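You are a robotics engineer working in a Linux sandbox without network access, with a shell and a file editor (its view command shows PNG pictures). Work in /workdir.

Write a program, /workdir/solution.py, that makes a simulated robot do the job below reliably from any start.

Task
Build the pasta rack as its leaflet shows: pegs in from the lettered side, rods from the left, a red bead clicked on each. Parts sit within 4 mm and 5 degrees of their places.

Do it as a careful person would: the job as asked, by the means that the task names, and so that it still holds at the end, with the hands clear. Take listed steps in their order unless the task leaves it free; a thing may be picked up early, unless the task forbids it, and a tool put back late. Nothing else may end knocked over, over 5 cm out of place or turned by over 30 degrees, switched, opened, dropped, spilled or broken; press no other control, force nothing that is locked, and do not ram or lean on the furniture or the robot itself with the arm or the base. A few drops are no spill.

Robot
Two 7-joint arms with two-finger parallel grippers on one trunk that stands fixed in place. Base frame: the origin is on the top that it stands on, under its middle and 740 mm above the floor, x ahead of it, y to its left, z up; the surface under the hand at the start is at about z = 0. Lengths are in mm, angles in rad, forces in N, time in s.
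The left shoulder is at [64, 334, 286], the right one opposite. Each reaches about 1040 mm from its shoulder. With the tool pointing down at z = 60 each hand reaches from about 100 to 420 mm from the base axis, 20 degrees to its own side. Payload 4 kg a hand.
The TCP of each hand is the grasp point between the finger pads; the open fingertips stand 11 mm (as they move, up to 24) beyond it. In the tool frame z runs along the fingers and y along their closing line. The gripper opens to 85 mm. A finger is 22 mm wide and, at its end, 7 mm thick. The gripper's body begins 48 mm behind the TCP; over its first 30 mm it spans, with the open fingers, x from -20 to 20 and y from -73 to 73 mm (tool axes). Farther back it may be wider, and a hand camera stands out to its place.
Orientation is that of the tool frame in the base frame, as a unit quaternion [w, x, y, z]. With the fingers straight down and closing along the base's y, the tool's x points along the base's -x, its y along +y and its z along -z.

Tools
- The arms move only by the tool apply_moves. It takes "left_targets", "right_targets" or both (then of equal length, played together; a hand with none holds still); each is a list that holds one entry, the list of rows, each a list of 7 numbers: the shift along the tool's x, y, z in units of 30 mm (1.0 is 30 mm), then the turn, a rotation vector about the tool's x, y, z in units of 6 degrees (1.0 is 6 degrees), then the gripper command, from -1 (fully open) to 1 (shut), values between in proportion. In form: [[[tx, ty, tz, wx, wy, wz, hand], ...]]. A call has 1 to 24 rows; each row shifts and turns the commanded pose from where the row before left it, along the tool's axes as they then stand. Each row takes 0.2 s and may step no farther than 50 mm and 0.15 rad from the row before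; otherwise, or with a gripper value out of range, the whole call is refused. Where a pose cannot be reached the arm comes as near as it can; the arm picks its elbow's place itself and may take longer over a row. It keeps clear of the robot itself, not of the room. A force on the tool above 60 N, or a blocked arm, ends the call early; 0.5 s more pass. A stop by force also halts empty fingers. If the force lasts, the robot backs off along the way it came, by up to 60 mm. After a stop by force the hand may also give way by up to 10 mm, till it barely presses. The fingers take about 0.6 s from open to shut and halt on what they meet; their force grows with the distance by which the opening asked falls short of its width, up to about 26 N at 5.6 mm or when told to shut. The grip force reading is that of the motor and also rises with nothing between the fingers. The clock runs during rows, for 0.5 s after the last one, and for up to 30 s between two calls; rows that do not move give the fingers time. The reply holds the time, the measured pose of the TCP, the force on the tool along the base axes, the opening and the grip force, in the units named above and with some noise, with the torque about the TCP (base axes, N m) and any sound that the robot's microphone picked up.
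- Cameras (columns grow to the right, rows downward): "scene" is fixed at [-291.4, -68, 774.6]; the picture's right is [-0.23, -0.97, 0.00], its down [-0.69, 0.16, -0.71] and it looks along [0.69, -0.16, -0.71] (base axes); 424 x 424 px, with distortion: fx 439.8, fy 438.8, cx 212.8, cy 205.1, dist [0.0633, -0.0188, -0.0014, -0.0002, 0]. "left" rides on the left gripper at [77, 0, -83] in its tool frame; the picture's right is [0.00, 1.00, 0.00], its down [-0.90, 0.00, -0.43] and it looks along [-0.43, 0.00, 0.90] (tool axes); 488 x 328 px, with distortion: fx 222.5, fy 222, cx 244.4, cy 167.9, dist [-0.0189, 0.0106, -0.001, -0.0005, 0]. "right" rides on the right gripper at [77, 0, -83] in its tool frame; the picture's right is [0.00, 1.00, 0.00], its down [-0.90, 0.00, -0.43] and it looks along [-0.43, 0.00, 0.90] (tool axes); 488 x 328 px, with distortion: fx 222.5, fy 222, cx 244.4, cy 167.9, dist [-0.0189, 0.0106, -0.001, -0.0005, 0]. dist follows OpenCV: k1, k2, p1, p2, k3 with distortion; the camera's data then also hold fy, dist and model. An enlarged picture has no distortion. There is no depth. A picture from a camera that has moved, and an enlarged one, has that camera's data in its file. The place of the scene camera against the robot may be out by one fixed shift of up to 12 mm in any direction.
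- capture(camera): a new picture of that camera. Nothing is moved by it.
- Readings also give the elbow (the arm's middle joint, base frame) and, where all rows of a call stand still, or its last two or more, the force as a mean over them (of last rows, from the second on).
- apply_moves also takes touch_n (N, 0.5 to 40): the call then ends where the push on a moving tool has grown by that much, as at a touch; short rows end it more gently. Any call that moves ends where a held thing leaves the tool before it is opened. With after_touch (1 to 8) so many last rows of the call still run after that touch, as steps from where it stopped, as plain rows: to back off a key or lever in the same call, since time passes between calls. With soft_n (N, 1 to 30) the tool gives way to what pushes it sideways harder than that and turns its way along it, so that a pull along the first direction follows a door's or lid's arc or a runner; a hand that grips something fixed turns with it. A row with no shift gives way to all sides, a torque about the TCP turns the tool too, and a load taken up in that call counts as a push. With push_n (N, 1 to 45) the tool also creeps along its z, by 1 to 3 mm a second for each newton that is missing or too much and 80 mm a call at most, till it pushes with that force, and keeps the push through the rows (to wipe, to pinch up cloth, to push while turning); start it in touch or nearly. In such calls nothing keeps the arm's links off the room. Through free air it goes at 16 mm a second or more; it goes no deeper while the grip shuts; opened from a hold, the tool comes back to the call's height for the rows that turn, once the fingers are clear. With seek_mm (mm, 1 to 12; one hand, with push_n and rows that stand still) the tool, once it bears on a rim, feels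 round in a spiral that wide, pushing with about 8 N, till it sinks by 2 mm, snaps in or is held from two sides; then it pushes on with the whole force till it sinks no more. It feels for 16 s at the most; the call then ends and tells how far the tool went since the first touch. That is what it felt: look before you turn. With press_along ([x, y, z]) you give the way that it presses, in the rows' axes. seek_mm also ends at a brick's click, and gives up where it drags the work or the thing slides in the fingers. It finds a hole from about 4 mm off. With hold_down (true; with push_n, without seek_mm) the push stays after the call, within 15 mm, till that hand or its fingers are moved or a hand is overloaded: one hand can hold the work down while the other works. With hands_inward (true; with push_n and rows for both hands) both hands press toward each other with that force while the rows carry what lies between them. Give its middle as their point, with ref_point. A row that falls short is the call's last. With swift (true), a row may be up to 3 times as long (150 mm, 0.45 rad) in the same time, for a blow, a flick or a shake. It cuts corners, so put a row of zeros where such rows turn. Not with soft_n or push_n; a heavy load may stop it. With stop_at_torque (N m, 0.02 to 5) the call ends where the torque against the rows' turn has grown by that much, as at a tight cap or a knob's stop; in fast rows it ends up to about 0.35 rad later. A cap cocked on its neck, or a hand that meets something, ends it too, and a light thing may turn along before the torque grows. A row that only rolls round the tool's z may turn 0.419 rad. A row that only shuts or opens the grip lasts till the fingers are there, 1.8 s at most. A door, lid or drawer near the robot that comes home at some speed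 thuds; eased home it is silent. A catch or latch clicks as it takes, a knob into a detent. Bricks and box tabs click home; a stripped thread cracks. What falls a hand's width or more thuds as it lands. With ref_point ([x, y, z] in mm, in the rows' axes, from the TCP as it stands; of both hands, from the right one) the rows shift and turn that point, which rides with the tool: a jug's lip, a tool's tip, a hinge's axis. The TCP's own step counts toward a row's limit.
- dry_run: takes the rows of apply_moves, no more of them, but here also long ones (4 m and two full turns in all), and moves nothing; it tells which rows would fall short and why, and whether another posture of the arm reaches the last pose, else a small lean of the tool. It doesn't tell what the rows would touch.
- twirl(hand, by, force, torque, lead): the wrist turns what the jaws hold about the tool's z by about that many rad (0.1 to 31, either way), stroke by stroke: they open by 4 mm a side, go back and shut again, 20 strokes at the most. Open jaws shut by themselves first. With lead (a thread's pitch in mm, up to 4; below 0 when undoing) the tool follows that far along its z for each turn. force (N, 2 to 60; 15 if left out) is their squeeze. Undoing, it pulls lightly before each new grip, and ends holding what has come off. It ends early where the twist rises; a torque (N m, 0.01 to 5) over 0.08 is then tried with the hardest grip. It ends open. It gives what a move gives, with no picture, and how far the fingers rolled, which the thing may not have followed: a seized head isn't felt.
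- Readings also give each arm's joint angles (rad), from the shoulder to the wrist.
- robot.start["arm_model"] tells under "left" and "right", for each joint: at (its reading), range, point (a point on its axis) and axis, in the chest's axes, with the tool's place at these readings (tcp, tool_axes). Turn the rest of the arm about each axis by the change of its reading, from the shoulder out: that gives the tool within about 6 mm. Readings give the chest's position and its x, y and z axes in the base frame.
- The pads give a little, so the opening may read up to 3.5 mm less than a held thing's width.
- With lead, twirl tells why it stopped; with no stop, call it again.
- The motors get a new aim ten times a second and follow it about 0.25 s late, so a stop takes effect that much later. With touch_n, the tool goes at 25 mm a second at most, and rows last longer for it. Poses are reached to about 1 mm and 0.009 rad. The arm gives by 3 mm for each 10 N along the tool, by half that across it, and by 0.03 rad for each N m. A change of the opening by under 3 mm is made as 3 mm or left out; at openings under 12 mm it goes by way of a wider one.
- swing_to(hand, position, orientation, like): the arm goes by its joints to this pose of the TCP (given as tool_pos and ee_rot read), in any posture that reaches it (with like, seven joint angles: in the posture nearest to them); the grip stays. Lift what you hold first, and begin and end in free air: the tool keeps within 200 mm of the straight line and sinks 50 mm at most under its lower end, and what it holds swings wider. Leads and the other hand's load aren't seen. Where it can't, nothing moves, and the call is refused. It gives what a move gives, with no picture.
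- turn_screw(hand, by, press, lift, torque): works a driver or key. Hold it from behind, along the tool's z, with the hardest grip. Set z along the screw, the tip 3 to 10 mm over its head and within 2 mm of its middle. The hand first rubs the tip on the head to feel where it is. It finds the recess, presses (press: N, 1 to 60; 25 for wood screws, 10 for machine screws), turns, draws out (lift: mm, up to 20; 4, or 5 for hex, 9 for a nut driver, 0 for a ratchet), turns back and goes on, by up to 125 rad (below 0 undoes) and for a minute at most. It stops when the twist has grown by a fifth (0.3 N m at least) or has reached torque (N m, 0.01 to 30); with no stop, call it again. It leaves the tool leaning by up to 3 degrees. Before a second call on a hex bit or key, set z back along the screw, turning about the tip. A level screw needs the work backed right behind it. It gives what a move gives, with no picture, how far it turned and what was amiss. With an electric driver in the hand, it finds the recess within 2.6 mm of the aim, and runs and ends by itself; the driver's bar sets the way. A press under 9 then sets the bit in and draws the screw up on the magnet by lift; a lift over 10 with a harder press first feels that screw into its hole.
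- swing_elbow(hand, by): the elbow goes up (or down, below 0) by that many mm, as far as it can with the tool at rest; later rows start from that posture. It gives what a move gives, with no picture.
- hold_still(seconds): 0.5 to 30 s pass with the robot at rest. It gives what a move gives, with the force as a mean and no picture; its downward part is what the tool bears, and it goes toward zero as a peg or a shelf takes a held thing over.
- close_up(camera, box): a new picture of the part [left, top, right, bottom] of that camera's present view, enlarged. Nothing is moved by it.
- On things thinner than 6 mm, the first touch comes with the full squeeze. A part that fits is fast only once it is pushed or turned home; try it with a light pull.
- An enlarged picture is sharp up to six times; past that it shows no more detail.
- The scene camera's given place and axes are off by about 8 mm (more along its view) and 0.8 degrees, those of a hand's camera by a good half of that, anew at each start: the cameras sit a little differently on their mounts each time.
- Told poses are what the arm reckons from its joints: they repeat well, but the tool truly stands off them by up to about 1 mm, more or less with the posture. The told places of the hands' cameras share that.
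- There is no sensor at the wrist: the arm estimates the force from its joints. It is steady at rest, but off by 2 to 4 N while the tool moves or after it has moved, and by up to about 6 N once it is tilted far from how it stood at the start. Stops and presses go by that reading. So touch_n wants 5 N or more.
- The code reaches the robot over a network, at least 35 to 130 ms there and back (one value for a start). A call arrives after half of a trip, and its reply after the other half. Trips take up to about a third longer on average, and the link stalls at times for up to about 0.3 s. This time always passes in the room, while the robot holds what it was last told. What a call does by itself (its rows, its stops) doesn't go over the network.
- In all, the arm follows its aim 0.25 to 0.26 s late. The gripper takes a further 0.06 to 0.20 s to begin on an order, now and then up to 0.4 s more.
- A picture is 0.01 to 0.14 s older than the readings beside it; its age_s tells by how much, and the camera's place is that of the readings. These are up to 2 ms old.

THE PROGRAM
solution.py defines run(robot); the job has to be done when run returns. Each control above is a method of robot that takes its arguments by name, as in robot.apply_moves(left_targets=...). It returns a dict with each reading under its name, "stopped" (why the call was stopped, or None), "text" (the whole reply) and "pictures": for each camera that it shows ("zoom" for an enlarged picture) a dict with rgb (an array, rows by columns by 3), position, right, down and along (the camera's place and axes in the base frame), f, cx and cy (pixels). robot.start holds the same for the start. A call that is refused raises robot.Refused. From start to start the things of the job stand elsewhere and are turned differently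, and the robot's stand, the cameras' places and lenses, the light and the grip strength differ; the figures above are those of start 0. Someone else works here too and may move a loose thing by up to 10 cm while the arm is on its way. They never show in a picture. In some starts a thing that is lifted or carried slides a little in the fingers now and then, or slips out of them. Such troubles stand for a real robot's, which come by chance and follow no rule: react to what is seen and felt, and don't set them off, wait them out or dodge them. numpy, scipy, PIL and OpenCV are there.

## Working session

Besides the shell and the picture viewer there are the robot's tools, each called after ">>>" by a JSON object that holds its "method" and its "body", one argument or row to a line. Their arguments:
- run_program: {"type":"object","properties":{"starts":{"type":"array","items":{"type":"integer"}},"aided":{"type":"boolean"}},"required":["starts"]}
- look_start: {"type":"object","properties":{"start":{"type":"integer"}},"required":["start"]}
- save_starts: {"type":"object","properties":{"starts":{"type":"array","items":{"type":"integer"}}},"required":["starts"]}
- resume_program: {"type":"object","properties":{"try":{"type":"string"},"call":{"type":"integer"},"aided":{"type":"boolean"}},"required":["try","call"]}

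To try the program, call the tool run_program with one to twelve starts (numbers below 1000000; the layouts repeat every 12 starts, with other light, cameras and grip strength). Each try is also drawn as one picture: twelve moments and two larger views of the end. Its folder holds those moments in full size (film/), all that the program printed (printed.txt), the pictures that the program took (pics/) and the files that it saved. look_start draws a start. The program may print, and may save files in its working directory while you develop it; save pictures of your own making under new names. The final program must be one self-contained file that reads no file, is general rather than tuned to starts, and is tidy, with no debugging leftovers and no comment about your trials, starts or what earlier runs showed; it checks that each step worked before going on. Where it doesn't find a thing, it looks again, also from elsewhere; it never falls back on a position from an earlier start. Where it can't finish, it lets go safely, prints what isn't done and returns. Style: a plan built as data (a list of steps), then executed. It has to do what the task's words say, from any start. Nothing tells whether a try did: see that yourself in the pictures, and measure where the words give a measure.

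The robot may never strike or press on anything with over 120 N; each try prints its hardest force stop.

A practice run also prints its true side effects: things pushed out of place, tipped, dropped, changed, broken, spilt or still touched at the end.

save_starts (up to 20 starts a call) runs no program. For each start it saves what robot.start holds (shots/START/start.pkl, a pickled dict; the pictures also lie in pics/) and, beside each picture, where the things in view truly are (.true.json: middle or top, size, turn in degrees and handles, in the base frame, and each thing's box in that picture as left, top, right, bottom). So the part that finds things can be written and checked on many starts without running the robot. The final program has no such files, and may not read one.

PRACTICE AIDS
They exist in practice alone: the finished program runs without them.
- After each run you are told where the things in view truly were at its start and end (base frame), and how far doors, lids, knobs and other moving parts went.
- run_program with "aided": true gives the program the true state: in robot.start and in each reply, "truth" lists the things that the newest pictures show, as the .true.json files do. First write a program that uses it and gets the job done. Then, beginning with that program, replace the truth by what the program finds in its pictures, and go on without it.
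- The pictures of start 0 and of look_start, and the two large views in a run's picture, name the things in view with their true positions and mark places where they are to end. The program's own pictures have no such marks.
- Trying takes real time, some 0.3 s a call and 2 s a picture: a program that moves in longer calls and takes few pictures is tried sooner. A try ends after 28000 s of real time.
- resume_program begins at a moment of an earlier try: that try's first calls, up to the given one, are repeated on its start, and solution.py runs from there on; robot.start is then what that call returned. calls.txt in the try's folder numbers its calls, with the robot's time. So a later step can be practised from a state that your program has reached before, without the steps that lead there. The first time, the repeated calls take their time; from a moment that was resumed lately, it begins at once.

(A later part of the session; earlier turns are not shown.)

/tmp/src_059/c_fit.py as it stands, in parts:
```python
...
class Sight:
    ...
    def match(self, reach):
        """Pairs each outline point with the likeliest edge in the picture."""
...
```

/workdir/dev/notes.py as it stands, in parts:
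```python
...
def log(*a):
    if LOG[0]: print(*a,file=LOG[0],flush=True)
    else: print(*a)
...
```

```bash
cd /workdir; cat src/j_fit.py
```

```text
# ------------------------------------------------------------------ fitting the parts

NUDGES = ((0, 0), (0, 0), (2, 0), (-2, 0), (0, 1.3), (0, -1.3), (3.5, 0), (-3.5, 0))
FOOT_STAYS = (2, 2, 0, 0, 0, 1)
POST_SWAYS = (0.5, 0.5, 0.5, 0.8, 0.8, 1)
BAR_SWAYS = (3, 3, 0.8, 0.7, 0.7, 1.2)
SEATED = {"post": (0.5, 0.5, 1.5, 0.8, 0.8, 1), "peg": (0.8, 0.8, 2, 1, 1, 0), "bar": BAR_SWAYS,
          "rod": (1, 1, 3, 0.6, 1.2, 0), "bead": (1, 1, 2, 1, 1, 0)}
ROD_SAG = (52, 56, 88, 94, 116, 122), (0, -2.6, -2.6, 0, 0, 3.2)
ROD_STRAYS, CREEP, ASTRAY = (3, 3, 3, 0.5, 1.2, 0.5), 15.0, 10.0
BAR_PLAY = np.array([5, 5, 0, 0, 0, 2])
JAMMED, PEG_OUT, TAKE_UP = 15.0, 3.0, 2.0


def look_alike(H, slid, pinch, lens):
    """A held rod's pose if it had slid so far, and swung just so that its tip shows at the same place in the hand's camera."""
    tip = carry(H, ROD_SHAFT * Z)
    across = np.cross(Y, tip - lens[:3, 3])
    swung = -slid * (H[:3, 2] @ across) / (np.cross(Y, tip + slid * H[:3, 2] - pinch[:3, 3]) @ across)
    return pinch @ turn(Y, np.degrees(swung)) @ inv(pinch) @ H @ shift(z=slid)


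def hanging(middle, behind):
    """The pose of a rod whose head is so far behind the middle of its hole in the left bar."""
    return middle @ turn(Y, np.interp(behind, *ROD_SAG)) @ shift(z=-behind)


class Fitter:
    """Brings a held part into its seat on the rack."""

    def __init__(self, worker):
        self.worker, self.rig, self.planner = worker, worker.rig, worker.planner
        self.rack = {}
        self.seats = {step.name: step.seat for step in FITTINGS}

    def seat(self, step):
        """Where a part belongs, going by where its mates were last seen."""
        mates = [self.rack[name].T for name in step.mates]
        nominal = self.rack["foot"].T @ step.seat
        if step.kind == "bar":
            return mates[0] @ shift(z=POST_LENGTH - BAR_SINK)
        if step.kind in ("rod", "bead"):
            left, right = (self.hole(step, name)[:3, 3] for name in BARS)
            hole, x = (left, -SOCKET_X) if step.kind == "rod" else (right, SOCKET_X)
            return facing(hole, right - left, nominal[:3, 0]) @ shift(z=step.seat[0, 3] - x + BAR_SIDE)
        return nominal

    def goal(self, step, hand, short=0.0):
        """The tool's pose that holds the part so far short of its seat."""
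        return self.seat(step) @ pose(-step.way * short) @ inv(self.rig.load[hand][1])

    def short(self, step, hand):
        """How far the held part is from its seat, along its way in."""
        return -(inv(self.seat(step)) @ self.rig.sighted(hand) @ self.rig.load[hand][1])[:3, 3] @ step.way

    def approach(self, step, hand, grasp):
        """Brings a held part before its seat, spun as little as may be from what was planned."""
        rig, (part, H) = self.rig, self.rig.load[hand]
        choices = [(spin, inv(H @ spin)) for spin in sorted(alike(step.kind, pose()), key=lambda spin: -spin[0, 0])]
        if np.less(apart(inv(H), grasp.G), (3, 4)).all():
            choices.insert(1, (pose(), grasp.G))
        for spin, G in choices:
            way = self.planner.fit_way(step, hand, grasp._replace(G=G), self.seat(step), rig.things, list(self.rack.values()),
                                       rig.fixed(hand), rig.joints(hand))
            if way:
                break
        else:
            raise Trouble("no way to the seat of the %s" % step.name)
        rig.load[hand], self.worker.grasped[hand] = (part, H @ spin), self.worker.grasped[hand] @ spin
        rig.travel(way)
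        if step.kind == "peg":
            self.worker.mind_ground(hand, way.poses[0][:3, 3])
        return way

    def eye_socket(self, step, hand):
        """Holds the part before its socket and measures both."""
        rig, foot = self.rig, self.rack["foot"]
        rig.slide(hand, self.goal(step, hand, step.depth + STANDOFF[step.kind]), step=10)
        socket = [(step.seat[0, 3] + x, y, z) for x in (-30, 30) for y in (-50, 35) for z in (18, 80)]
        view = rig.look(hand, carry(foot.T, socket))
        if not self.worker.measure(view, foot, FOOT_STAYS):
            raise Trouble("the foot is not where it was")
        self.worker.measure_held(hand, view)

    def eye_post(self, step, hand):
        """Holds the bar beside the top of its post and measures both."""
        rig, post = self.rig, self.rack[step.mates[0]]
        top = post.T @ shift(z=POST_LENGTH)
        marks = carry(top, [(x, y, z) for x in (-12, 12) for y in (-18, 18) for z in (0, -30)])
        above = self.goal(step, hand, step.depth + 15)
        beside = [moved(above, top[:3, :2] @ (x * np.sign(step.seat[0, 3]), y)) for x in (48, 62) for y in range(-90, 91, 15)]

        def worth(T):
            return rig.would_see(hand, carry(inv(T), marks), rig.opening(hand), rig.load[hand]).sum() - apart(T, above)[0] / 200

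        rig.slide(hand, max(beside, key=worth), step=15)
        view = rig.look(hand, marks, 20)
        if not self.worker.measure(view, post, POST_SWAYS, self.rack["foot"].T @ self.seats[step.mates[0]]):
            raise Trouble("the %s is not where it was" % step.mates[0])
        self.worker.measure_held(hand)
        rig.slide(hand, self.goal(step, hand, step.depth + 12), step=12)

    def before(self, step, hand, short, nudge):
        """Brings the part's leading end into line, so far short of its seat, but for a nudge to the sides."""
        rig, goal, way = self.rig, self.goal(step, hand, short), self.seat(step)[:3, 2]
        lead = carry(rig.load[hand][1], {"peg": PEG_SHANK, "rod": ROD_SHAFT}.get(step.kind, 0) * Z)
        across = unit(np.cross(way, goal[:3, 1])) if abs(way @ goal[:3, 1]) < 0.7 else goal[:3, 0]
        return rig.settle(hand, moved(goal, nudge[0] * across + nudge[1] * np.cross(across, way)), lead)

    def at_home(self, step, hand, short):
        """Whether a held post or bar that stopped so far short has gone home; a bar may have given way in the fingers instead."""
        if step.kind == "post" or short >= 2:
            return step.kind == "post" and short < 8
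        self.worker.measure_held(hand)
        return self.short(step, hand) < 4 and apart(self.seat(step), self.rig.sighted(hand) @ self.rig.load[hand][1])[1] < 4

    def sink(self, step, hand, trail):
        """Lowers a post or bar gently into its seat, and starts afresh where it meets the rim."""
        rig, eye = self.rig, self.eye_socket if step.kind == "post" else self.eye_post
        for nudge in NUDGES:
            eye(step, hand)
            way = self.seat(step)[:3, :3] @ step.way
            start = self.before(step, hand, step.depth + 3, nudge)
            for touch in (9, 14):
                rig.slide(hand, moved(start, way * (step.depth + 7)), step=3, touch_n=touch)
                short = self.short(step, hand)
                note("sink %.1f" % short, rig, hand)
                if not 2 <= short <= step.depth - 4:
                    break
            if self.at_home(step, hand, short):
                return
            rig.slide(hand, moved(start, -way * 9), step=6)
        raise Trouble("the %s does not go in" % step.name)

    def track(self, hand):
        foot = self.rack["foot"]
        return self.see_foot(self.rig.look(hand, carry(foot.T, corners(foot.shape)), 40))

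    def see_foot(self, view):
        """Measures the foot in a view; what stands on it is taken to have moved with it."""
        foot = self.rack["foot"]
        was = foot.T
        seen = self.worker.measure(view, foot, FOOT_STAYS)
        for name, part in self.rack.items():
            followed = foot.T @ inv(was) @ part.T
            strays = [np.linalg.norm(T[:3, 3] - (foot.T @ self.seats.get(name, pose()))[:3, 3]) for T in (followed, part.T)]
            part.T = followed if part is not foot and strays[0] < strays[1] + 1 else part.T
        return seen

    def hole(self, step, name):
        return self.rack[name].T @ shift(-BAR_SIDE, step.seat[1, 3], BAR_HOLE_Z)

    def eye_bar(self, hand, name, more=np.zeros((0, 3))):
        """Measures a cross bar in a picture that also shows more points; beyond its play, the rack has moved with it."""
        bar, seat = self.rack[name], self.rack["foot"].T @ self.seats[name]
        view = self.rig.look(hand, np.vstack([carry(bar.T, corners(bar.shape)), more]), 25)
        if not self.worker.measure(view, bar, BAR_SWAYS, seat, BAR_HOLE_Z * Z):
            raise Trouble("the %s is not where it was" % name)
        pivot = seat @ shift(z=BAR_HOLE_Z)
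        off = untwist(inv(pivot) @ bar.T @ shift(z=BAR_HOLE_Z)) * (BAR_PLAY > 0)
        if (np.abs(off) > BAR_PLAY).any():
            note("rack follows", off)
            change = pivot @ twist(off - np.clip(off, -BAR_PLAY, BAR_PLAY)) @ inv(pivot)
            for part in self.rack.values():
                part.T = part.T if part is bar else change @ part.T
        return view

    def mouth(self, step):
        """How far a peg or rod is from its seat when its tip reaches the hole."""
        if step.kind == "peg":
            return step.depth
        return ROD_SHAFT - (inv(self.seat(step)) @ self.hole(step, step.mates[0]))[2, 3]

    def eye_hole(self, step, hand):
        """Measures what the held peg or rod is to go into."""
        if step.kind == "rod":
            return self.eye_bar(hand, step.mates[0], carry(self.seat(step), [(0, 0, ROD_SHAFT - self.mouth(step) - 50)]))
        if not self.track(hand):
            raise Trouble("the foot is not where it was")

    def eye_rod(self, step, hand, own, avoid):
        """Measures the held rod against its bar, in the hand's own view and from aside with the other hand's camera."""
        rig, helper, name = self.rig, other(hand), step.mates[0]
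        bar, hole, (rod, H) = self.rack[name], self.hole(step, name), rig.load[hand]
        rod.T = rig.sighted(hand) @ H
        marks = np.vstack([carry(rod.T, [(0, 0, ROD_SHAFT), (0, 0, ROD_SHAFT - 35)]),
                           carry(bar.T, [(0, y, BAR_HEIGHT) for y in (-105, 105)])])

        def dislike(axes, along):
            x, y, _ = (along @ hole[:3, :3]).T
            return 3 * abs(abs(y) - 0.75) + abs(x) + 100 * ((x < -0.55) | (abs(y) < 0.45))

        if not rig.watch(helper, marks, (240, 300), slopes=(30, 40, 55), avoid=avoid, dislike=dislike):
            return
        aside = rig.look(helper, np.vstack([carry(bar.T, corners(bar.shape)), marks]), 25)
        aside.slack = Loose(pose(), (3, 3, 3, 0.3, 0.3, 0.3))
        sight = Sight(aside, bar.shape, lambda: aside.of(bar.T), self.worker.screens(aside, bar))
        matched, tool = fit([sight], [aside.slack]), rig.sighted(hand)
        note("aside", "bar", sight, aside.slack, matched)

        def sights(loose):
            return [Sight(view, rod.shape, lambda view=view: view.of(tool @ loose.T), self.worker.screens(view, rod))
                    for view in (own, aside)]

        pinch = self.worker.pinch[hand]
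        guesses = [(0.02 * abs(pitch), Loose(H, ROD_STRAYS, pinch, (0, 0, 0, 0, pitch, 0))) for pitch in (0, -1.5, 1.5, -3, 3)]
        guesses += [(0.04, Loose(look_alike(H, slid, pinch, rig.lens[hand]), ROD_STRAYS, pinch))
                    for slid in (-4, 4, -8, 8, -13, 13)]
        held, result = best_fit(sights, guesses, 0.8)
        note("own", "rod", sights(held)[0], held, result); note("aside", "rod", sights(held)[1], held, result)
        note("tip shift", carry(inv(hole) @ tool @ held.T, ROD_SHAFT * Z) - carry(inv(hole) @ tool @ H, ROD_SHAFT * Z))
        if matched.good and result.good:
            rig.load[hand], self.worker.grasped[hand] = (rod, held.T), held.T

    def upright(self, step, hand):
        """Measures what a peg or rod is going into, and tells whether that still stands as it should."""
        try:
            self.eye_hole(step, hand)
        except Trouble:
            return False
        return abs(self.rack[step.mates[0]].T[2, 0]) < np.radians(1.8)

    def advance(self, step, hand, start):
        """Pushes a peg or rod in from 3 mm before its hole.

        Gives None if it went home, else how deep it got before it pushed the rack along.
        """
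        way, stride, inside = self.seat(step)[:3, 2], 15, -3
        for _ in range(8):
            start = moved(start, stride * way)
            self.rig.slide(hand, start, step=4, touch_n=10)
            note("pushed", self.rig, hand)
            if not self.upright(step, hand):
                break
            short = self.short(step, hand)
            note("inside", np.array([inside + stride, self.mouth(step) - short, short]))
            if self.mouth(step) - short < inside + stride - (9 if inside > JAMMED else 6.5):
                break
            if short < 1.5 or stride < 8:
                return None if short < 6 else inside
            inside = self.mouth(step) - short
            stride = min(short, 42 if inside > 18 else 13)
        return inside

    def thread(self, step, hand, trail):
        """Feeds a peg or rod into its hole. The rack is too light for the arm to feel a miss, so the camera watches."""
        rig = self.rig
        for attempt, nudge in enumerate(NUDGES):
            if step.action == "thread" or attempt:
                self.track(hand)
            rig.slide(hand, rig.trimmed(hand, self.goal(step, hand, self.mouth(step) + STANDOFF[step.kind])), step=6, touch_n=10)
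            view = self.eye_hole(step, hand)
            as_taken = self.worker.measure_held(hand, view, step.action == "feed")
            if step.kind == "rod" and (attempt == 1 or not as_taken):
                self.eye_rod(step, hand, view, rig.body(hand, trail[::2]))
            start = self.before(step, hand, self.mouth(step) + 3, nudge)
            stuck = self.advance(step, hand, start)
            if stuck is None:
                return
            rig.slide(hand, moved(start, -9 * self.seat(step)[:3, 2]), step=4)
            self.eye_hole(step, hand)
            if step.kind == "rod" and stuck > JAMMED:
                break
        raise Trouble("%s does not go into the %s" % (step.name, step.mates[0]))

    def feed(self, step, hand, trail):
        """Lifts a regripped rod level, makes sure that it slides in the left bar, and threads it through the right one."""
        rig, bar, short = self.rig, self.rack[step.mates[0]], self.short(step, hand)
        rig.slide(hand, rig.trimmed(hand, self.goal(step, hand, short)), step=6)
        was = bar.T
        rig.slide(hand, rig.trimmed(hand, self.goal(step, hand, short - 45)), step=6, touch_n=10)
        upright = self.upright(step, hand)
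        note("drawn", (upright, apart(bar.T, was)))
        if not upright or apart(bar.T, was)[0] > ASTRAY:
            raise Trouble("%s jams in the left cross bar" % step.name)
        self.thread(step, hand, trail)

    def steady(self, post, helper, avoid):
        """Has the helper's shut fingertips bear down on a post, and tells whether there is a way to.

        The arm gives twice as much along the tool as across it, so it moves aslant to push straight down.
        """
        rig = self.rig
        way = self.planner.pressing(helper, facing(carry(post.T, POST_LENGTH * Z), -Z, X), rig.things, avoid)
        if way:
            rig.arrive(way, 0)
            at = rig.trimmed(helper, way.poses[1])
            down = unit(-Z - at[:3, 2] * at[2, 2])
            rig.slide(helper, moved(at, -7 * down), step=10)
            if rig.slide(helper, moved(at, 7 * down), step=1.5, touch_n=7):
                note("touched", rig, helper)
                rig.play({helper: rig.rows(helper, [rig.aim[helper]], 5, 6)},
                         push_n=20, hold_down=True, press_along=(down @ at[:3, :3]).tolist())
            note("steadied", rig, helper)
        return bool(way)

    def pin(self, step, hand, trail):
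        """Threads a peg and pushes it home, while the other hand keeps the light foot from sliding."""
        rig, helper = self.rig, other(hand)
        self.track(hand)
        steadied = self.steady(self.rack[step.mates[1]], helper, rig.body(hand, trail[::2]))
        try:
            self.thread(step, hand, trail)
            rig.slide(hand, moved(rig.aim[hand], 5 * self.seat(step)[:3, 2]), step=1.5, touch_n=7)
            note("home", rig, hand); note("   other", rig, helper)
        finally:
            if steadied:
                rig.slide(helper, moved(rig.aim[helper], 40 * Z), step=6)

    def hang(self, step):
        """Reckons with a partly threaded rod's hanging askew in the left bar, and gives the pose of the hole's middle."""
        rod, middle = self.rack[step.name], self.seat(step._replace(seat=self.seats[step.name])) @ shift(z=BAR_SIDE)
        rod.T = hanging(middle, -(inv(middle) @ rod.T)[2, 3])
        return middle

    def regrip(self, step):
        """Grips a half threaded rod beyond the left bar."""
        rig, rod = self.rig, self.rack[step.name]
        middle = self.hang(step)
        found = self.planner.feeding(rod, self.seat(step), rig.things)
        if not found:
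            raise Trouble("no way to feed %s home" % step.name)
        way, grasp = found
        hand = way.hand
        rig.arrive(way, grasp.opening)
        view = rig.look(hand, carry(rod.T, [(0, 0, ROD_SHAFT + 10), (0, 0, ROD_SHAFT - 100)]), 25)
        if not self.worker.measure(view, rod, (0, 1, 2, 1, 0, 0), rod.T, carry(inv(rod.T), middle[:3, 3]), ASKEW):
            raise Trouble("%s is not where it was" % step.name)
        at = rig.trimmed(hand, rod.T @ grasp.G)
        rig.slide(hand, moved(at, 25 * Z), step=15)
        if rig.slide(hand, at, step=5, touch_n=10):
            rig.slide(hand, moved(at, 55 * Z))
            raise Trouble("the fingers met something on their way to %s" % step.name)
        self.worker.close(hand, rod, grasp)
        return way, grasp

    def back(self, step, helper, avoid):
        """Sets the helper's shut fingertips against the rod's head, far enough to take up some of the left post's play."""
        rig, rod, feed = self.rig, self.rack[step.mates[0]], step._replace(kind="rod", seat=self.seats[step.mates[0]])
        way = self.planner.pressing(helper, rod.T @ shift(z=-ROD_HEAD), rig.things, avoid)
        if not way:
            raise Trouble("no way to hold %s against its bead" % step.mates[0])
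        G = inv(rod.T) @ way.poses[1]
        rig.arrive(way, 0)
        self.eye_bar(helper, "left cross bar")
        rod.T = self.seat(feed)
        rod.T = rod.T @ shift(z=max((inv(rod.T) @ self.rack["foot"].T @ feed.seat)[2, 3] + TAKE_UP, 0.3))
        rig.slide(helper, rig.trimmed(helper, rod.T @ shift(z=-15) @ G), step=10)
        rig.slide(helper, rig.trimmed(helper, rod.T @ G), step=3, touch_n=8)
        note("backed", rig, helper)
        self.eye_bar(helper, "left cross bar")

    def press(self, step, hand):
        """Presses a bead on its rod's tip till it snaps, while the other hand holds its ground; tells whether it did."""
        rig, helper, along = self.rig, other(hand), self.seat(step)[:3, 2]
        ground = rig.tool(helper)[:3, 3]
        for _ in range(14):
            if "snap" in rig.heard or rig.force(hand) @ along > 45 or self.short(step, hand) < -9:
                break
            yielded = np.clip((ground - rig.tool(helper)[:3, 3]) @ along, -1.2, 1.2)
            rig.play({h: rig.rows(h, [moved(rig.aim[h], along * (sign * 1.5 + yielded))], 5, 2)
                      for h, sign in ((hand, -1), (helper, 1))})
            note("press %.1f" % self.short(step, hand), rig, hand); note("   other", rig, helper)
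        snapped = "snap" in rig.heard
        rig.play({h: rig.rows(h, [moved(rig.aim[h], along * (along @ (rig.tool(h) - rig.aim[h])[:3, 3]))], 5, 3) for h in HANDS})
        note("eased %.1f" % self.short(step, hand), rig, hand)
        return snapped

    def click(self, step, hand, trail):
        """Sets a bead on its rod's tip and presses it home against the other hand's fingertips."""
        rig, helper, rod = self.rig, other(hand), self.rack[step.mates[0]]
        as_taken = rig.load[hand][1]
        self.track(hand)
        self.back(step, helper, rig.body(hand, trail[::2]))
        try:
            for nudge in NUDGES:
                rig.slide(hand, self.goal(step, hand, step.depth + STANDOFF["bead"]), step=10)
                self.worker.measure_held(hand, self.eye_bar(hand, "right cross bar"))
                if not np.less(apart(rig.load[hand][1], as_taken), (3, 8)).all():
                    raise Trouble("%s has shifted in the fingers" % step.name)
                clear = carry(inv(self.seat(step)) @ rod.T, ROD_SHAFT * Z)[2] + 5
                start, rig.heard = self.before(step, hand, clear, nudge), ""
                rig.slide(hand, moved(start, (2 - clear) * self.seat(step)[:3, 2]), step=2, touch_n=6)
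                note("set %.1f of %.1f" % (self.short(step, hand), clear - 5), rig, hand)
                if self.short(step, hand) < clear - 14 and self.press(step, hand):
                    return
            raise Trouble("%s does not click home" % step.name)
        finally:
            rig.slide(helper, moved(rig.aim[helper], -35 * rod.T[:3, 2]), step=12)

    def tap_home(self, step):
        """Pushes a peg that has crept out back into its seat, with shut fingertips."""
        rig, peg = self.rig, self.rack[step.name]
        head, others = self.seat(step) @ shift(z=-PEG_HEAD), [thing for thing in rig.things if thing is not peg]
        ways = (self.planner.pressing(hand, head, others, lead_in=self.lacks(step) + 25) for hand in HANDS)
        way = min(filter(None, ways), key=lambda way: way.cost, default=None)
        if way:
            G = inv(self.seat(step)) @ way.poses[1]
            rig.arrive(way, 0)
            self.track(way.hand)
            rig.slide(way.hand, rig.trimmed(way.hand, self.seat(step) @ shift(z=0.5) @ G), step=3, touch_n=8)
            note("tapped", rig, way.hand)
            rig.slide(way.hand, way.poses[0], step=10)
            self.track(way.hand)
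            peg.T = self.seat(step)

    def lacks(self, step):
        """How far a fitted part is from its seat, along its way in."""
        return -(inv(self.seat(step)) @ self.rack[step.name].T)[:3, 3] @ step.way

    def crept_back(self, step, view):
        """Tells whether a view shows that a fed rod has crept back from its seat, and if so notes where it is."""
        rod, middle = self.rack[step.name], self.seat(step) @ shift(z=BAR_SIDE)
        screens = self.worker.screens(view, rod)
        guesses = [(0.15 * (out > CREEP),
                    Loose(hanging(middle, BAR_SIDE + out), (2, 2, 3, 0.6 + abs(yaw), 1.2, 0), middle, (0, 0, 0, yaw, 0, 0)))
                   for out in range(0, 130, 10) for yaw in ((0,) if out < step.depth else (0, -3, 3))]
        loose, result = best_fit(lambda loose: [Sight(view, rod.shape, lambda: view.of(loose.T), screens)], guesses, 0.7)
        crept = (inv(self.seat(step)) @ loose.T)[2, 3] < -CREEP and result.count > 50 and result.support + result.weakest > 1.3
        note("creep", "rod", Sight(view, rod.shape, lambda: view.of(loose.T), screens), loose, result); note("creep", (crept, (inv(self.seat(step)) @ loose.T)[2, 3].round(1)))
        if crept:
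            rod.T = loose.T
        return crept

    def see_part(self, step, view):
        """Measures a fitted part in a view, and tells whether it shows in its seat, or a rod at least in the left bar."""
        part, seat, pivot = self.rack[step.name], self.seat(step), np.zeros(3)
        if step.kind == "bar":
            seat, pivot = self.rack["foot"].T @ step.seat, BAR_HOLE_Z * Z
        if step.action == "thread":
            middle = self.hang(step)
            seat, pivot = part.T, (inv(part.T) @ middle)[:3, 3]
        seen = self.worker.measure(view, part, SEATED[step.kind], seat, pivot, ALONG if step.kind == "peg" else NEARBY)
        note("seated " + step.name, (seen, untwist(inv(self.seat(step)) @ part.T), untwist(inv(self.rack["foot"].T @ step.seat) @ part.T)))
        off = carry(inv(seat) @ part.T, pivot) - pivot
        if seen and np.linalg.norm(off[:2]) > ASTRAY:
            seen, part.T = False, seat
        if step.kind not in ("post", "bar"):
            part.T = seat @ shift(z=np.clip(off[2], -step.depth if step.kind == "peg" else -2, 2) * (step.action != "thread"))
        if seen is not None and step.action == "feed" and self.crept_back(step, view):
            return True
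        return seen

    def back_out(self, step, hand):
        """Draws a held part clear of its seat, if it is in it; a rod that was being fed goes back halfway."""
        rig, seat = self.rig, self.seat(step)
        clear = ROD_SHAFT - ROD_FIRST if step.action == "feed" else (self.mouth(step) if step.kind == "rod" else step.depth) + 25
        inside = clear - self.short(step, hand)
        if inside > 0 and np.linalg.norm(carry(inv(seat) @ rig.sighted(hand) @ rig.load[hand][1], np.zeros(3))[:2]) < 15:
            rig.slide(hand, moved(rig.aim[hand], -inside * seat[:3, :3] @ step.way), step=4, touch_n=15)
```

```bash
cd /workdir; cat src/k_build.py
```

```text
# ------------------------------------------------------------------ carrying out the plan

ATTEMPTS, TROUBLES = 12, 45


class Builder:
    """Carries out the steps; each action raises Trouble unless it has seen that it worked."""

    def __init__(self, robot):
        self.rig = Rig(robot)
        self.surveyor, self.worker = Surveyor(self.rig), Worker(self.rig)
        self.fitter, self.planner = Fitter(self.worker), self.worker.planner
        self.rack, self.done, self.place = self.fitter.rack, [], None

    def loose(self, *kinds):
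        return [thing for thing in self.rig.things if thing.kind in kinds and thing not in self.rack.values()]

    def to_do(self):
        return [step for step in PLAN if not any(step is past for past in self.done)]

    def keep_clear(self):
        return [] if self.place is None else [site(self.place, 60)]

    # the actions

    def survey(self, step):
        self.surveyor.survey()

    def stand(self, step):
        """Clears a place at which the arms can do all steps, and stands the foot there."""
        if not self.loose("foot") or any(self.surveyor.missing(kinds) for kinds in STOCK):
            raise Trouble("not all parts are to be found")
        foot = self.loose("foot")[0]
        rehearsal = Rehearsal(self.planner, foot)
        if self.place is None:
            self.place = rehearsal.best_place()
        if self.place is None:
            raise Trouble("there is no place at which the rack can be built")
        for part, detour in itertools.islice(iter(lambda: rehearsal.clearing(self.place), None), 15):
            self.worker.move(part, detour)
        far, angle = apart(foot.T, self.place)
        if far > 10 or angle > 2:
            ways = rehearsal.ways_to_move(self.place, self.planner.picks(foot, self.rig.things, 12))
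            if not ways or len(rehearsal.uncovered(self.place)) < len(rehearsal.parts):
                self.place = None
                raise Trouble("the foot can't be brought to its place")
            self.worker.move(foot, (*min(ways, key=lambda way: way[0])[1:], self.place))
            self.surveyor.calibrate(foot, [], 2)
        self.rack["foot"] = foot

    def stand_anew(self):
        self.done = [past for past in self.done if past.name != "foot"]
        self.rack.clear()
        raise Trouble("the foot has left its place")

    def workable(self, T, parts):
        """Whether, with the foot at T, the rack shuts none of the loose parts in and all steps that are left have a way."""
        rehearsal = Rehearsal(self.planner, self.rack["foot"])
        return (not any(rehearsal.shuts_in(part, T) and self.planner.picks(part, rehearsal.fixed, 1) for part in parts)
                and all(rehearsal.feasible(step, T) for step in self.to_do()[::-1] if step.seat is not None))

    def make_workable(self, parts):
        """Slides the rack to where the job can go on with these loose parts, unless it can as it is; tells whether it did."""
        foot, rack = self.rack["foot"], list(self.rack.values())
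        note("off place", np.round(apart(foot.T, self.place), 1))
        if self.workable(foot.T, parts):
            self.place = foot.T
            return False
        if len(rack) == 1:
            self.stand_anew()
        places = (moved(self.place, far * way) for far in (0, 30, 60) for way in (circle(1)[::3] if far else [X]))
        found = first_of((T, *way) for T in places for way in [self.planner.dragging(rack, T)] if way and self.workable(T, parts))
        note("drag to", found and untwist(found[0]))
        if found:
            self.worker.drag(rack, *found)
            self.check()
        return bool(found)

    def keep_workable(self, step):
        """Where the rack has been pushed so that the rest of the job can't be done, brings it back to where it can."""
        foot = self.rack["foot"]
        if np.less(apart(foot.T, self.place), (10, 2)).all() and Rehearsal(self.planner, foot).feasible(step, foot.T):
            return
        for _ in range(3):
            if not self.make_workable(self.loose(*STANDOFF)):
                break

    def make_sure(self, part):
        """Looks again which way round a part lies; where its neighbours hide that, after moving it into the open."""
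        self.surveyor.study(part)
        detour = not part.sure and self.planner.detour(part, self.keep_clear() + [Thing(part.kind, part.T)])
        if detour:
            self.worker.move(part, detour)
            self.surveyor.study(part)
        part.sure = True

    def hemming(self, part):
        """The loose neighbours that keep the fingers from a part, alone or together."""
        neighbours, freeing = sorted((t for t in self.loose(*STANDOFF) if t is not part), key=lambda t: -overlap(t, part))[:4], []
        for group in (set(group) for count in range(4) for group in itertools.combinations(neighbours, count)):
            left = [thing for thing in self.rig.things if thing not in group]
            if not any(smaller <= group for smaller in freeing) and self.planner.picks(part, left, 1):
                freeing.append(group)
        return list(dict.fromkeys(t for group in freeing for t in neighbours if t in group))

    def detours(self, step, parts):
        """Moves that may bring a part within reach of its seat: shifting it, tipping it over, or shifting what hems it in."""
        rig, planner, rack, seat = self.rig, self.planner, list(self.rack.values()), self.fitter.seat(step)
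        for part in parts:
            yield part, planner.staging(step, seat, part, rig.things, rack, self.keep_clear())
        for part in parts:
            for grasp, rest in tippings(part.kind, part.T) if part.kind in ("bar", "bead") else ():
                picks = planner.picks(part, rig.things, choices=[grasp])
                yield part, picks and planner.staging(step, seat, part, rig.things, rack, self.keep_clear(), picks, rest)
        for part in parts:
            for neighbour in self.hemming(part):
                yield neighbour, planner.detour(neighbour, self.keep_clear() + [Thing(t.kind, t.T) for t in (part, neighbour)])
        for part in parts:
            yield part, planner.detour(part, self.keep_clear() + [Thing(part.kind, part.T)])

    def fetch(self, step):
        """Takes a part so that it can go straight to its seat; where none lies handy, first shifts one, or its neighbour."""
        for _ in range(4):
            parts, target, rack = self.loose(step.kind), self.fitter.seat(step), list(self.rack.values())
            if not parts:
                raise Want("no %s is to be found" % step.kind)
            for part in parts:
                if not part.sure:
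                    self.make_sure(part)
            ways = {part: self.planner.direct(step, target, part, self.rig.things, rack) for part in parts}
            found = [(*way, part) for part, way in ways.items() if way]
            if found:
                _, pick, T, grasp, part = min(found, key=lambda entry: entry[0])
                note("fetch " + step.name, (pick.hand, grasp.tilt, grasp.G[:3, 3].round(), part.middle.round()))
                self.worker.take(part, pick, T, grasp)
                return pick.hand, grasp
            part, detour = next((entry for entry in self.detours(step, parts) if entry[1]), (None, None))
            if detour:
                self.worker.move(part, detour)
            elif not self.make_workable(parts):
                break
        self.rig.things = [thing for thing in self.rig.things if thing not in parts]
        self.rig.dead_ends.clear()
        raise Want("no %s can be brought to its seat" % step.kind)

    def fit_part(self, step, insert):
        """Brings a part before its seat, has it inserted, lets go of it and looks whether it stays."""
        rig = self.rig
        self.keep_workable(step)
        if step.action == "feed":
            way, grasp = self.fitter.regrip(step)
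        else:
            hand, grasp = self.fetch(step)
            way = self.fitter.approach(step, hand, grasp)
        rig.busy = {way.hand}
        self.planner.failed.append(manner(way.hand, grasp))
        insert(step, way.hand, way.trail)
        self.planner.failed.clear()
        rig.busy, self.rack[step.name], self.worker.in_hand = set(), rig.load[way.hand][0], None
        self.done.append(step)
        if step.kind == "rod":
            self.worker.release(way.hand, grasp.opening, 55 * Z)
        else:
            self.worker.release(way.hand, grasp.width + GAPE / 2, -45 * rig.aim[way.hand][:3, 2])
        self.inspect([step])

    def sink(self, step):
        self.fit_part(step, self.fitter.sink)

    def thread(self, step):
        self.fit_part(step, self.fitter.thread)

    def feed(self, step):
        self.fit_part(step, self.fitter.feed)

    def pin(self, step):
        self.fit_part(step, self.fitter.pin)

    def click(self, step):
        self.inspect([past for past in self.done if past.name in step.mates and past.action == "feed"])
        self.fit_part(step, self.fitter.click)

    def sightings(self, step):
        """For one view of a fitted part after another, whether it shows there in its seat; views that hide it don't count."""
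        part = self.rack[step.name]
        views = itertools.chain(self.surveyor.views_at_hand(part), self.surveyor.views_around(part))
        sightings = (self.fitter.see_part(step, view) for view in views)
        return (seen for seen in sightings if seen is not None)

    def gone(self, step):
        """Whether a fitted part has left its seat: two views that should show it there don't, even with the rack found anew."""
        for again in (False, True):
            if again:
                self.surveyor.find_rack(self.rack["foot"], list(self.rack.values()))
            misses = 0
            for seen in self.sightings(step):
                if seen:
                    return False
                misses += 1
            if misses < 2:
                return False
        return True

    def adopt(self, step):
        """Looks in the step's seat for a part that is nowhere else, and takes the step as done if it shows there twice."""
        steps = [s for s in FITTINGS if s.name == step.name]
        part = self.rack[step.name] = Thing(step.kind, self.fitter.seat(steps[-1]))
        self.rig.things.append(part)
        found = False
        try:
            found = len(list(itertools.islice(filter(None, self.sightings(steps[-1])), 2))) == 2
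        finally:
            note("adopt " + step.name, found)
            if not found:
                self.rig.things.remove(self.rack.pop(step.name))
        if found:
            self.done += steps[:1] if step.kind == "rod" and self.fitter.lacks(steps[-1]) > CREEP else steps

    def inspect(self, steps):
        """Looks for the parts of these steps, unless they bear others.

        One that is gone counts as lost, and its steps as not done.
        A peg that has crept out is pushed back; such a rod is to be fed again.
        """
        fitter, amiss = self.fitter, []
        for step in steps[::-1]:
            if any(step.name in past.mates for past in self.done):
                continue
            gone = self.gone(step)
            if not gone and step.kind == "peg" and fitter.lacks(step) > PEG_OUT:
                fitter.tap_home(step)
                gone = self.gone(step)
            if gone:
                self.rig.things.remove(self.rack.pop(step.name))
                self.done = [past for past in self.done if past.name != step.name]
            elif step.action == "feed" and fitter.lacks(step) > CREEP:
                self.done = [past for past in self.done if past is not step]
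            elif step.kind != "peg" or fitter.lacks(step) < 2 * PEG_OUT:
                continue
            amiss.append(step.name)
        if amiss:
            raise Trouble("not in its seat: " + ", ".join(amiss))

    def review(self, step):
        self.check()

    def locate(self):
        """Measures the foot anew, keeping well off the rack till it is found; a bare foot that was moved is stood up anew."""
        foot, rack, surveyor = self.rack["foot"], list(self.rack.values()), self.surveyor
        if any(map(self.fitter.see_foot, surveyor.views_at_hand(foot))):
            return
        self.rig.things += self.worker.stand_back(rack)
        try:
            if not any(map(self.fitter.see_foot, surveyor.views_around(foot))):
                surveyor.find_rack(foot, rack)
                if len(rack) == 1:
                    self.stand_anew()
        finally:
            self.rig.things = [thing for thing in self.rig.things if thing.kind != "room"]

    def fitted(self):
        """The last step that was done for each part on the foot."""
        return list({past.name: past for past in self.done if past.seat is not None}.values())

    def check(self):
        """Looks the whole rack over, as far as it is built."""
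        self.locate()
        self.inspect(self.fitted())

    # mending

    def unload(self, hand, step):
        """Frees a hand of its load: a half threaded rod stays in its bar, anything else goes back on the table."""
        rig, (part, H) = self.rig, self.rig.load[hand]
        part.T = rig.sighted(hand) @ H
        if rig.opening(hand) < 3:
            rig.load[hand] = None
            return
        if step.seat is not None and part.kind == step.kind:
            self.fitter.back_out(step, hand)
        if part in self.rack.values():
            self.worker.release(hand, rig.opening(hand) + GAPE, 55 * Z)
        else:
            detour = self.planner.detour(part, [] if part.kind == "foot" else self.keep_clear(), picks=[self.worker.taken[hand]])
            if not detour:
                raise Trouble("there is no place for the %s" % part.kind)
            part.sure = part.kind not in TELLS
            self.worker.put(hand, detour[3], detour[2])

    def let_go(self, step):
        rig = self.rig
        rig.busy = set()
        for hand in HANDS:
            if rig.load[hand]:
                self.unload(hand, step)
            elif 3 < rig.opening(hand) < 70 and rig.asked[hand] == 0:
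                rig.grip(hand, rig.opening(hand) + GAPE)
            self.worker.withdraw(hand)

    def recover(self, step):
        """After a trouble: frees the hands, and finds out anew where the parts are."""
        rig = self.rig
        self.let_go(step)
        if not self.done:
            return
        lost = [thing for thing in rig.things if thing is self.worker.in_hand or thing.kind == "unknown"]
        rig.things, self.worker.in_hand = [thing for thing in rig.things if thing not in lost], None
        if self.rack:
            self.locate()
        if lost or any(self.surveyor.missing(kinds) for kinds in STOCK):
            near = [*self.loose("foot"), *self.rack.values(), *lost]
            self.surveyor.recount(near[-1].middle if near else 340 * X, self.loose("foot", *STANDOFF))
        self.inspect(self.fitted())
        step = self.to_do()[0]
        lacking = any(step.kind in self.surveyor.missing(kinds) for kinds in STOCK)
        if self.rack and step.seat is not None and step.name not in self.rack and lacking:
            self.adopt(step)

    def build(self):
        """Goes through the plan, mending what goes wrong, till all is done or a step has failed too often."""
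        failures, shaken = Counter(), False
        while self.to_do() and max(failures.values(), default=0) < ATTEMPTS and sum(failures.values()) < TROUBLES:
            step = self.to_do()[0]
            try:
                if shaken:
                    self.recover(last)
                shaken, last = False, step
                step = self.to_do()[0]
                note("STEP %s %s" % (step.name, step.action), self.rig.reading["clock"])
                getattr(self, step.action)(step)
                if step.seat is None:
                    self.done.append(step)
                self.rig.dead_ends.clear()
            except Exception as trouble:
                print("%s: %s" % (step.name, trouble))
                note("TROUBLE", str(trouble) if isinstance(trouble, Trouble) else "CRASH " + __import__("traceback").format_exc())
                failures[step.name] += 3 if isinstance(trouble, Want) else 1
                shaken = True

    def finish(self):
        """Lets go of everything, takes the hands clear and tells what is left undone."""
        left = self.to_do()
        tasks = [functools.partial(self.let_go, left[0] if left else PLAN[-1])]
        tasks += [functools.partial(self.rig.park, hand) for hand in HANDS if self.done]
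        for task in itertools.islice(tasks, 9):
            try:
                task()
            except Exception as trouble:
                print("clearing the hands: %s" % trouble)
                tasks.append(task)
        print("Not done: " + ", ".join(dict.fromkeys(step.name for step in left)) if left else "The rack is built.")


def run(robot):
    builder = Builder(robot)
    builder.build()
    builder.finish()
```

```bash
cd /workdir; tail -n 60 runs/059_start125/log.txt | cut -c1-190; cat dev/chk.py
```

```text
#1180 grip t=1823.0 pos [121.8 -89.   27.8] F [-0.9 -1.6  1.4] open 21.4 27.9 | None | []
#1182 lifted t=1825.5 pos [122.1 -87.8  98.5] F [-0.1 -0.9 -0.4] open 21.4 28.0 | None | []
#1183 held bead sup 1.00 1.00 n 42 [ 0.13 -0.46  0.29  0.04 -0.03  0.01] 
#1186 refused right [ 0.73  0.63 -0.24  2.05  0.87 -0.03  1.96] -> [ 0.72  0.76 -0.01  1.9   1.81 -0.79  1.4 ] [350.2 116.9  81.7] [284.12 157.76  97.  ]
#1186 why (array([139.58, 137.08]), 'it found no way there; nothing moved')
#1192 measure foot sup 0.69 0.37 n 181 [ 0.42 -2.37  0.    0.    0.   -0.38] 
#1196 measure bar sup 0.93 0.90 n 175 [ 1.48  2.65 -0.59  0.02  0.25 -0.43] 
#1198 backed t=1847.5 pos [422.2 513.7 264.4] F [-0.3  4.6  0.8] open 0.0 22.2 | None | []
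#1199 measure bar sup 0.93 0.87 n 144 [ 2.47  2.51 -0.5  -0.05  0.52 -0.35] 
#1201 measure bar sup 0.96 0.86 n 96 [-1.1   1.44 -0.26  0.03  0.01  0.09] 
#1201 held bead sup 1.00 0.99 n 42 [ 0.29 -0.3   0.34  0.01 -0.02 -0.  ] 
#1206 set 4.3 of 15.7 t=1855.2 pos [478.9 190.9 270.1] F [ 1.9 -4.7 -0.6] open 21.4 27.8 | None | []
#1207 press 4.0 t=1856.1 pos [479.6 191.3 269.8] F [ 1.6 -6.6 -0.7] open 21.4 27.9 | None | []
#1207    other t=1856.1 pos [422.4 515.8 263.3] F [-1.6 10.2  1.4] open 0.0 17.7 | None | []
#1208 press 4.3 t=1857.1 pos [479.7 191.  269.8] F [ 1.7 -8.  -0.8] open 21.4 28.1 | None | []
#1208    other t=1857.1 pos [422.5 515.4 263.3] F [-1.7 11.5  1.1] open 0.0 18.1 | None | []
#1209 press 4.5 t=1858.1 pos [481.5 191.2 269.6] F [  1.9 -10.2  -2.2] open 21.4 28.2 | None | []
#1209    other t=1858.1 pos [422.2 515.1 263.3] F [-2.5 13.9  1.5] open 0.0 18.5 | None | []
#1210 press 4.1 t=1859.1 pos [481.9 191.7 269.2] F [  2.6 -12.5  -1.9] open 21.4 27.9 | None | []
#1210    other t=1859.1 pos [422.2 515.4 263.7] F [-2.6 16.5  1.4] open 0.0 18.2 | None | []
#1211 press 3.9 t=1860.0 pos [482.  191.9 268.7] F [  2.7 -13.9  -1.5] open 21.4 27.3 | None | []
#1211    other t=1860.0 pos [422.7 515.6 263.4] F [-3.5 17.5  1.3] open 0.0 17.7 | None | []
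#1212 press 3.5 t=1861.0 pos [483.5 192.6 268.9] F [  2.5 -16.5  -1.7] open 21.4 28.0 | None | []
#1212    other t=1861.0 pos [422.6 515.6 263.4] F [-4.3 19.8  0.8] open 0.0 17.6 | None | []
#1213 press 3.1 t=1861.9 pos [484.  193.1 268.8] F [  2.6 -18.1  -1. ] open 21.4 27.8 | None | []
#1213    other t=1861.9 pos [423.  515.1 263.3] F [-4.6 21.5  1.2] open 0.0 17.8 | None | []
#1214 press 2.1 t=1862.9 pos [483.8 194.1 269. ] F [  2.8 -20.2  -0.8] open 21.4 27.8 | None | ['heard: snap']
#1214    other t=1862.9 pos [423.1 514.8 263.6] F [-5.3 23.   0.4] open 0.0 17.9 | None | ['heard: snap']
#1215 eased -3.9 t=1864.1 pos [480.6 199.6 270. ] F [  4.6 -13.3  -0.2] open 21.4 28.0 | None | []
#1219 measure bead sup 1.00 1.00 n 43 [-0.57 -1.99  0.26  0.01 -0.01 -0.  ] 
#1219 seated bead 5 (True, array([-0.57, -1.99,  0.26,  0.01, -0.01, -0.  ]), array([-0.76, -3.25, -0.97, -0.28,  0.05, -0.  ]))
======== cpu 376
#1219 STEP last look review 1868.4
#1220 measure foot sup 0.80 0.77 n 153 [ 8.25 -2.47  0.    0.    0.    2.26] WIDE
#1221 measure bead sup 0.80 0.67 n 54 [ 3.37  2.69 -0.    0.01 -0.02  0.  ] 
#1221 seated bead 5 (True, array([ 3.37,  2.69, -0.  ,  0.01, -0.02,  0.  ]), array([ 3.18,  1.09, -1.23,  0.37,  0.04,  0.  ]))
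#1222 measure bead sup 0.98 0.96 n 69 [-0.84 10.6   0.41 -0.15 -0.19 -0.  ] 
#1222 seated bead 4 (True, array([-0.84, 10.6 ,  0.41, -0.15, -0.19, -0.  ]), array([-1.06,  9.01, -0.7 ,  0.2 , -0.15, -0.  ]))
#1223 hidden ('bead', 0)
#1223 seated bead 4 (None, array([ 0.  ,  0.  ,  0.41, -0.  , -0.  , -0.  ]), array([-0.22, -1.59, -0.76,  0.35,  0.04,  0.  ]))
#1229 measure bead sup 1.00 1.00 n 29 [-1.78 10.85  0.14 -0.09 -0.01 -0.  ] 
#1229 seated bead 4 (True, array([-1.78, 10.85,  0.14, -0.09, -0.01, -0.  ]), array([-2.  ,  9.26, -0.97,  0.26,  0.03,  0.  ]))
#1234 measure bead sup 0.98 0.97 n 43 [-2.39 11.13 -0.94 -0.09  0.   -0.  ] 
#1234 seated bead 4 (True, array([-2.39, 11.13, -0.94, -0.09,  0.  , -0.  ]), array([-2.61,  9.55, -2.04,  0.26,  0.04,  0.  ]))
#1241 measure bead sup 0.97 0.96 n 55 [-3.15 10.2  -1.96 -0.29 -0.09  0.  ] 
#1241 seated bead 4 (True, array([-3.15, 10.2 , -1.96, -0.29, -0.09,  0.  ]), array([-3.37,  8.62, -3.06,  0.06, -0.05,  0.  ]))
#1259 cand foot 1.39 [366.77 332.53   0.     0.     0.   100.31]
#1262 measure bead sup 0.99 0.97 n 60 [-0.32  1.99  0.75 -0.53 -0.08  0.  ] 
#1262 seated bead 4 (True, array([-0.32,  1.99,  0.75, -0.53, -0.08,  0.  ]), array([-0.54,  0.39, -0.41, -0.19, -0.04,  0.  ]))
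#1263 measure bead sup 1.00 0.99 n 63 [ 0.24  1.72 -0.6  -0.13  0.07 -0.  ] 
#1263 seated bead 3 (True, array([ 0.24,  1.72, -0.6 , -0.13,  0.07, -0.  ]), array([-0.01,  0.14, -1.68,  0.2 ,  0.09,  0.  ]))
#1264 measure bead sup 1.00 1.00 n 74 [-0.62  1.98  0.52 -0.24  0.03  0.  ] 
#1264 seated bead 2 (True, array([-0.62,  1.98,  0.52, -0.24,  0.03,  0.  ]), array([-0.9 ,  0.4 , -0.49,  0.08,  0.04,  0.  ]))
#1265 measure bead sup 1.00 1.00 n 68 [-1.03  2.22  1.25 -0.16  0.1   0.  ] 
#1265 seated bead 1 (True, array([-1.03,  2.22,  1.25, -0.16,  0.1 ,  0.  ]), array([-1.34,  0.64,  0.31,  0.15,  0.1 ,  0.  ]))
#1265 dead end ('right', array([ 0.79,  0.5 , -0.02,  0.9 ,  0.26, -1.19,  2.05]), array([-1.6 , -0.6 ,  0.  ,  0.9 ,  0.13, -1.2 ,  2.05]))
#1273 measure peg sup 0.90 0.87 n 76 [-0.31  0.3  -2.    0.04  0.19 -0.  ] 
#1273 seated right peg (True, array([-0.31,  0.3 , -2.  ,  0.04,  0.19,  0.  ]), array([-0.31,  0.3 , -2.  ,  0.04,  0.19,  0.  ]))
#1277 measure peg sup 0.90 0.84 n 74 [-0.39  0.43 -1.57  0.2   0.23 -0.  ] 
#1277 seated left peg (True, array([-0.39,  0.43, -1.57,  0.2 ,  0.23,  0.  ]), array([-0.39,  0.43, -1.57,  0.2 ,  0.23,  0.  ]))
"""chk.py: lines 'start fx fy yaw; kind x y; ...' on stdin -> offsets in the foot's frame"""
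import sys,numpy as np
NOM={'post':[(s*115,0) for s in(-1,1)],'bar':[(s*115,0) for s in(-1,1)],'peg':[(s*115,-12.5) for s in(-1,1)],'rod':[(-2.5,y) for y in range(-88,89,44)],'bead':[(140.5,y) for y in range(-88,89,44)]}
for l in sys.stdin:
    if not l.strip(): continue
    h,*ps=l.split(';'); n,fx,fy,yaw=h.split(); P=[]
    for p in ps:
        k,*v=p.split(); v=list(map(float,v)); P+=[(k,np.array(v[i:i+2])-(float(fx),float(fy))) for i in range(0,len(v),2)]
    def offs(a):
        a=np.radians(a); R=np.array([[np.cos(a),np.sin(a)],[-np.sin(a),np.cos(a)]])
        return [(k,min((R@p-q for q in NOM[k]),key=np.linalg.norm)) for k,p in P]
    a=min(float(yaw)+np.linspace(-.5,.5,11),key=lambda a:sum((o**2).sum() for k,o in offs(a) if k in('post','peg')))
    O=offs(a); print(n,' | '.join('%s %s'%(k,' '.join('%.1f'%np.linalg.norm(o) for kk,o in O if kk==k)) for k in NOM),'  MAX %.1f'%max(np.linalg.norm(o) for k,o in O))
```

```bash
cd /workdir; for s in 124 125 126 127 128 129 130 131 132 133 134 135; do echo -n "$s: "; python - <<EOF
import re
L=open('runs/059_start$s/log.txt').read().split('\n')
out=[]
for i,l in enumerate(L):
    m=re.match(r'#\d+ eased (\S+) .*F \[([^\]]*)\]',l)
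    if m:
        F=list(map(float,m.group(2).split()))
        p=re.match(r'#\d+ press (\S+) .*F \[([^\]]*)\]',L[i-2])
        if p:
            G=list(map(float,p.group(2).split()))
            out.append('%5s/%2.0f>%5s/%2.0f'%(p.group(1),(G[0]**2+G[1]**2)**.5,m.group(1),(F[0]**2+F[1]**2)**.5))
print(' | '.join(out))
EOF
done; grep -n "def play" -A42 src/e_rig.py; grep -n "def rows" -A22 src/e_rig.py
```

```text
124:   2.5/16>  2.9/ 1 |   0.5/19>  0.4/ 2 |  -4.2/ 9> -5.0/ 2 |  -0.6/17> -0.2/ 2 |  -2.6/19> -2.7/ 3
125:   1.4/17>  1.6/ 3 |   3.5/12>  3.7/ 4 |   2.0/ 9>  2.0/ 2 |  -3.4/18> -3.4/ 5 |   2.1/20> -3.9/14
126:   2.6/19>  2.6/ 2 |  -5.5/22> -5.5/ 5 |   2.1/19>  2.4/ 3 |  -9.0/25> -8.9/ 4 |   2.9/15>  2.5/ 4
127:   1.3/14>  2.0/ 1 |  -0.1/16> -0.6/ 1 |  -6.5/24> -6.5/ 2 |   1.5/15>  1.9/ 2 |   1.7/15>  1.3/ 1
128:  -1.9/19> -1.8/ 3 |   0.9/14>  0.4/ 4 |  -3.8/20> -3.4/ 4 |   3.2/ 8>  3.4/ 4 |   0.9/16>  1.1/ 5
129:   3.0/ 9>  2.7/ 2 |  -0.6/18> -0.7/ 4 |   0.8/16>  0.3/ 3 |  -1.3/19> -1.1/ 4 |   1.3/18>  1.3/ 4
130:   2.2/21>  3.0/ 0 |   2.0/17>  2.8/ 2 |   2.8/19>  2.6/ 2 |   1.5/12>  1.7/ 2 |   1.5/13>  1.7/ 3
131:  -2.8/17> -2.8/ 1 |   1.7/ 9>  1.7/ 1 |  -1.1/17> -0.8/ 1 |   0.9/11>  0.8/ 3 |   0.0/16>  0.1/ 3
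132:   2.5/16>  2.4/ 4 |   2.4/21> -3.0/14 |   2.6/11>  2.2/ 3 |   2.2/20>  1.9/ 3 |   1.6/11>  0.9/ 4
133:   1.2/19>  1.3/ 1 |   0.2/15>  0.3/ 1 |   0.0/13>  0.2/ 2 |   0.3/10>  0.6/ 1 |   1.9/ 9>  1.9/ 1
134:   1.8/11>  2.1/ 1 |   0.3/19>  1.1/ 1 |   0.6/21>  0.6/ 2 |   2.0/ 9>  1.9/ 2 |   0.6/20>  1.2/ 4
135:   2.4/18>  2.4/ 1 |  -9.6/26> -8.7/ 4 |   3.9/19>  4.3/ 3 |   1.1/16>  1.6/ 2 |   0.1/21> -0.4/ 1
126:    def play(self, rows, **options):
127-        """Plays each hand's rows together, and tells why they were stopped, if they were."""
128-        for k in range(0, len(next(iter(rows.values()))), 24):
129-            targets = {hand + "_targets": [[row for row, _ in part[k:k + 24]]] for hand, part in rows.items()}
130-            stopped = self.call("apply_moves", **targets, **options)
131-            for hand, part in rows.items():
132-                aim = part[k:k + 24][-1][1]
133-                astray = stopped or "push_n" in options or apart(aim, self.tool(hand))[0] > 15
134-                self.aim[hand] = self.tool(hand) if astray else aim
135-            if stopped and "left the tool" in stopped:
136-                note("slip at", [self.tool(h)[:3, 3].round() for h in HANDS if self.load[h]])
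137-                raise Trouble("a part slipped out of the fingers")
138-            if stopped:
139-                return stopped
140-        return None
141-
142-    def slide(self, hand, *poses, step=30, **options):
143-        """Moves the tool straight through the poses."""
144-        return self.play({hand: self.rows(hand, poses, step)}, **options)
145-
146-    def trimmed(self, hand, T):
147-        """The aim that brings the tool, as its camera reckons it, to T."""
148-        return T @ inv(self.bias[hand])
149-
150-    def settle(self, hand, T, point):
151-        """Moves the tool to T, and shifts it till a point that rides on it is where T puts it."""
152-        aim = self.trimmed(hand, T)
153-        for _ in range(4):
154-            self.slide(hand, aim, step=6)
155-            error = carry(T, point) - carry(self.sighted(hand), point)
156-            if np.linalg.norm(error) < 0.55:
157-                break
158-            aim = moved(aim, np.clip(error, -3, 3) * 0.8)
159-        return self.aim[hand]
160-
161-    def grip(self, hand, opening):
162-        self.asked[hand] = opening
163-        self.play({hand: self.rows(hand, [self.aim[hand]], 30)})
164-        return self.opening(hand)
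165-
166-    def swing(self, hand, T, q):
167-        x, y, z, w = Rotation.from_matrix(T[:3, :3]).as_quat()
168-        stopped = self.call("swing_to", hand=hand, position=[float(v) for v in T[:3, 3]],
114:    def rows(self, hand, poses, step, count=None):
115-        rows, now = [], self.aim[hand]
116-        for target in poses:
117-            far, angle = apart(now, target)
118-            steps, start = count or int(max(far / step, angle / min(6, step / 4))) + 1, now
119-            for k in range(steps):
120-                new = glide(start, target, (k + 1) / steps)
121-                d = untwist(inv(now) @ new)
122-                rows.append(([float(v) for v in np.r_[d[:3] / 30, d[3:] / 6, 1 - 2 * self.asked[hand] / OPEN]], new))
123-                now = new
124-        return rows
125-
126-    def play(self, rows, **options):
127-        """Plays each hand's rows together, and tells why they were stopped, if they were."""
128-        for k in range(0, len(next(iter(rows.values()))), 24):
129-            targets = {hand + "_targets": [[row for row, _ in part[k:k + 24]]] for hand, part in rows.items()}
130-            stopped = self.call("apply_moves", **targets, **options)
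131-            for hand, part in rows.items():
132-                aim = part[k:k + 24][-1][1]
133-                astray = stopped or "push_n" in options or apart(aim, self.tool(hand))[0] > 15
134-                self.aim[hand] = self.tool(hand) if astray else aim
135-            if stopped and "left the tool" in stopped:
136-                note("slip at", [self.tool(h)[:3, 3].round() for h in HANDS if self.load[h]])
```

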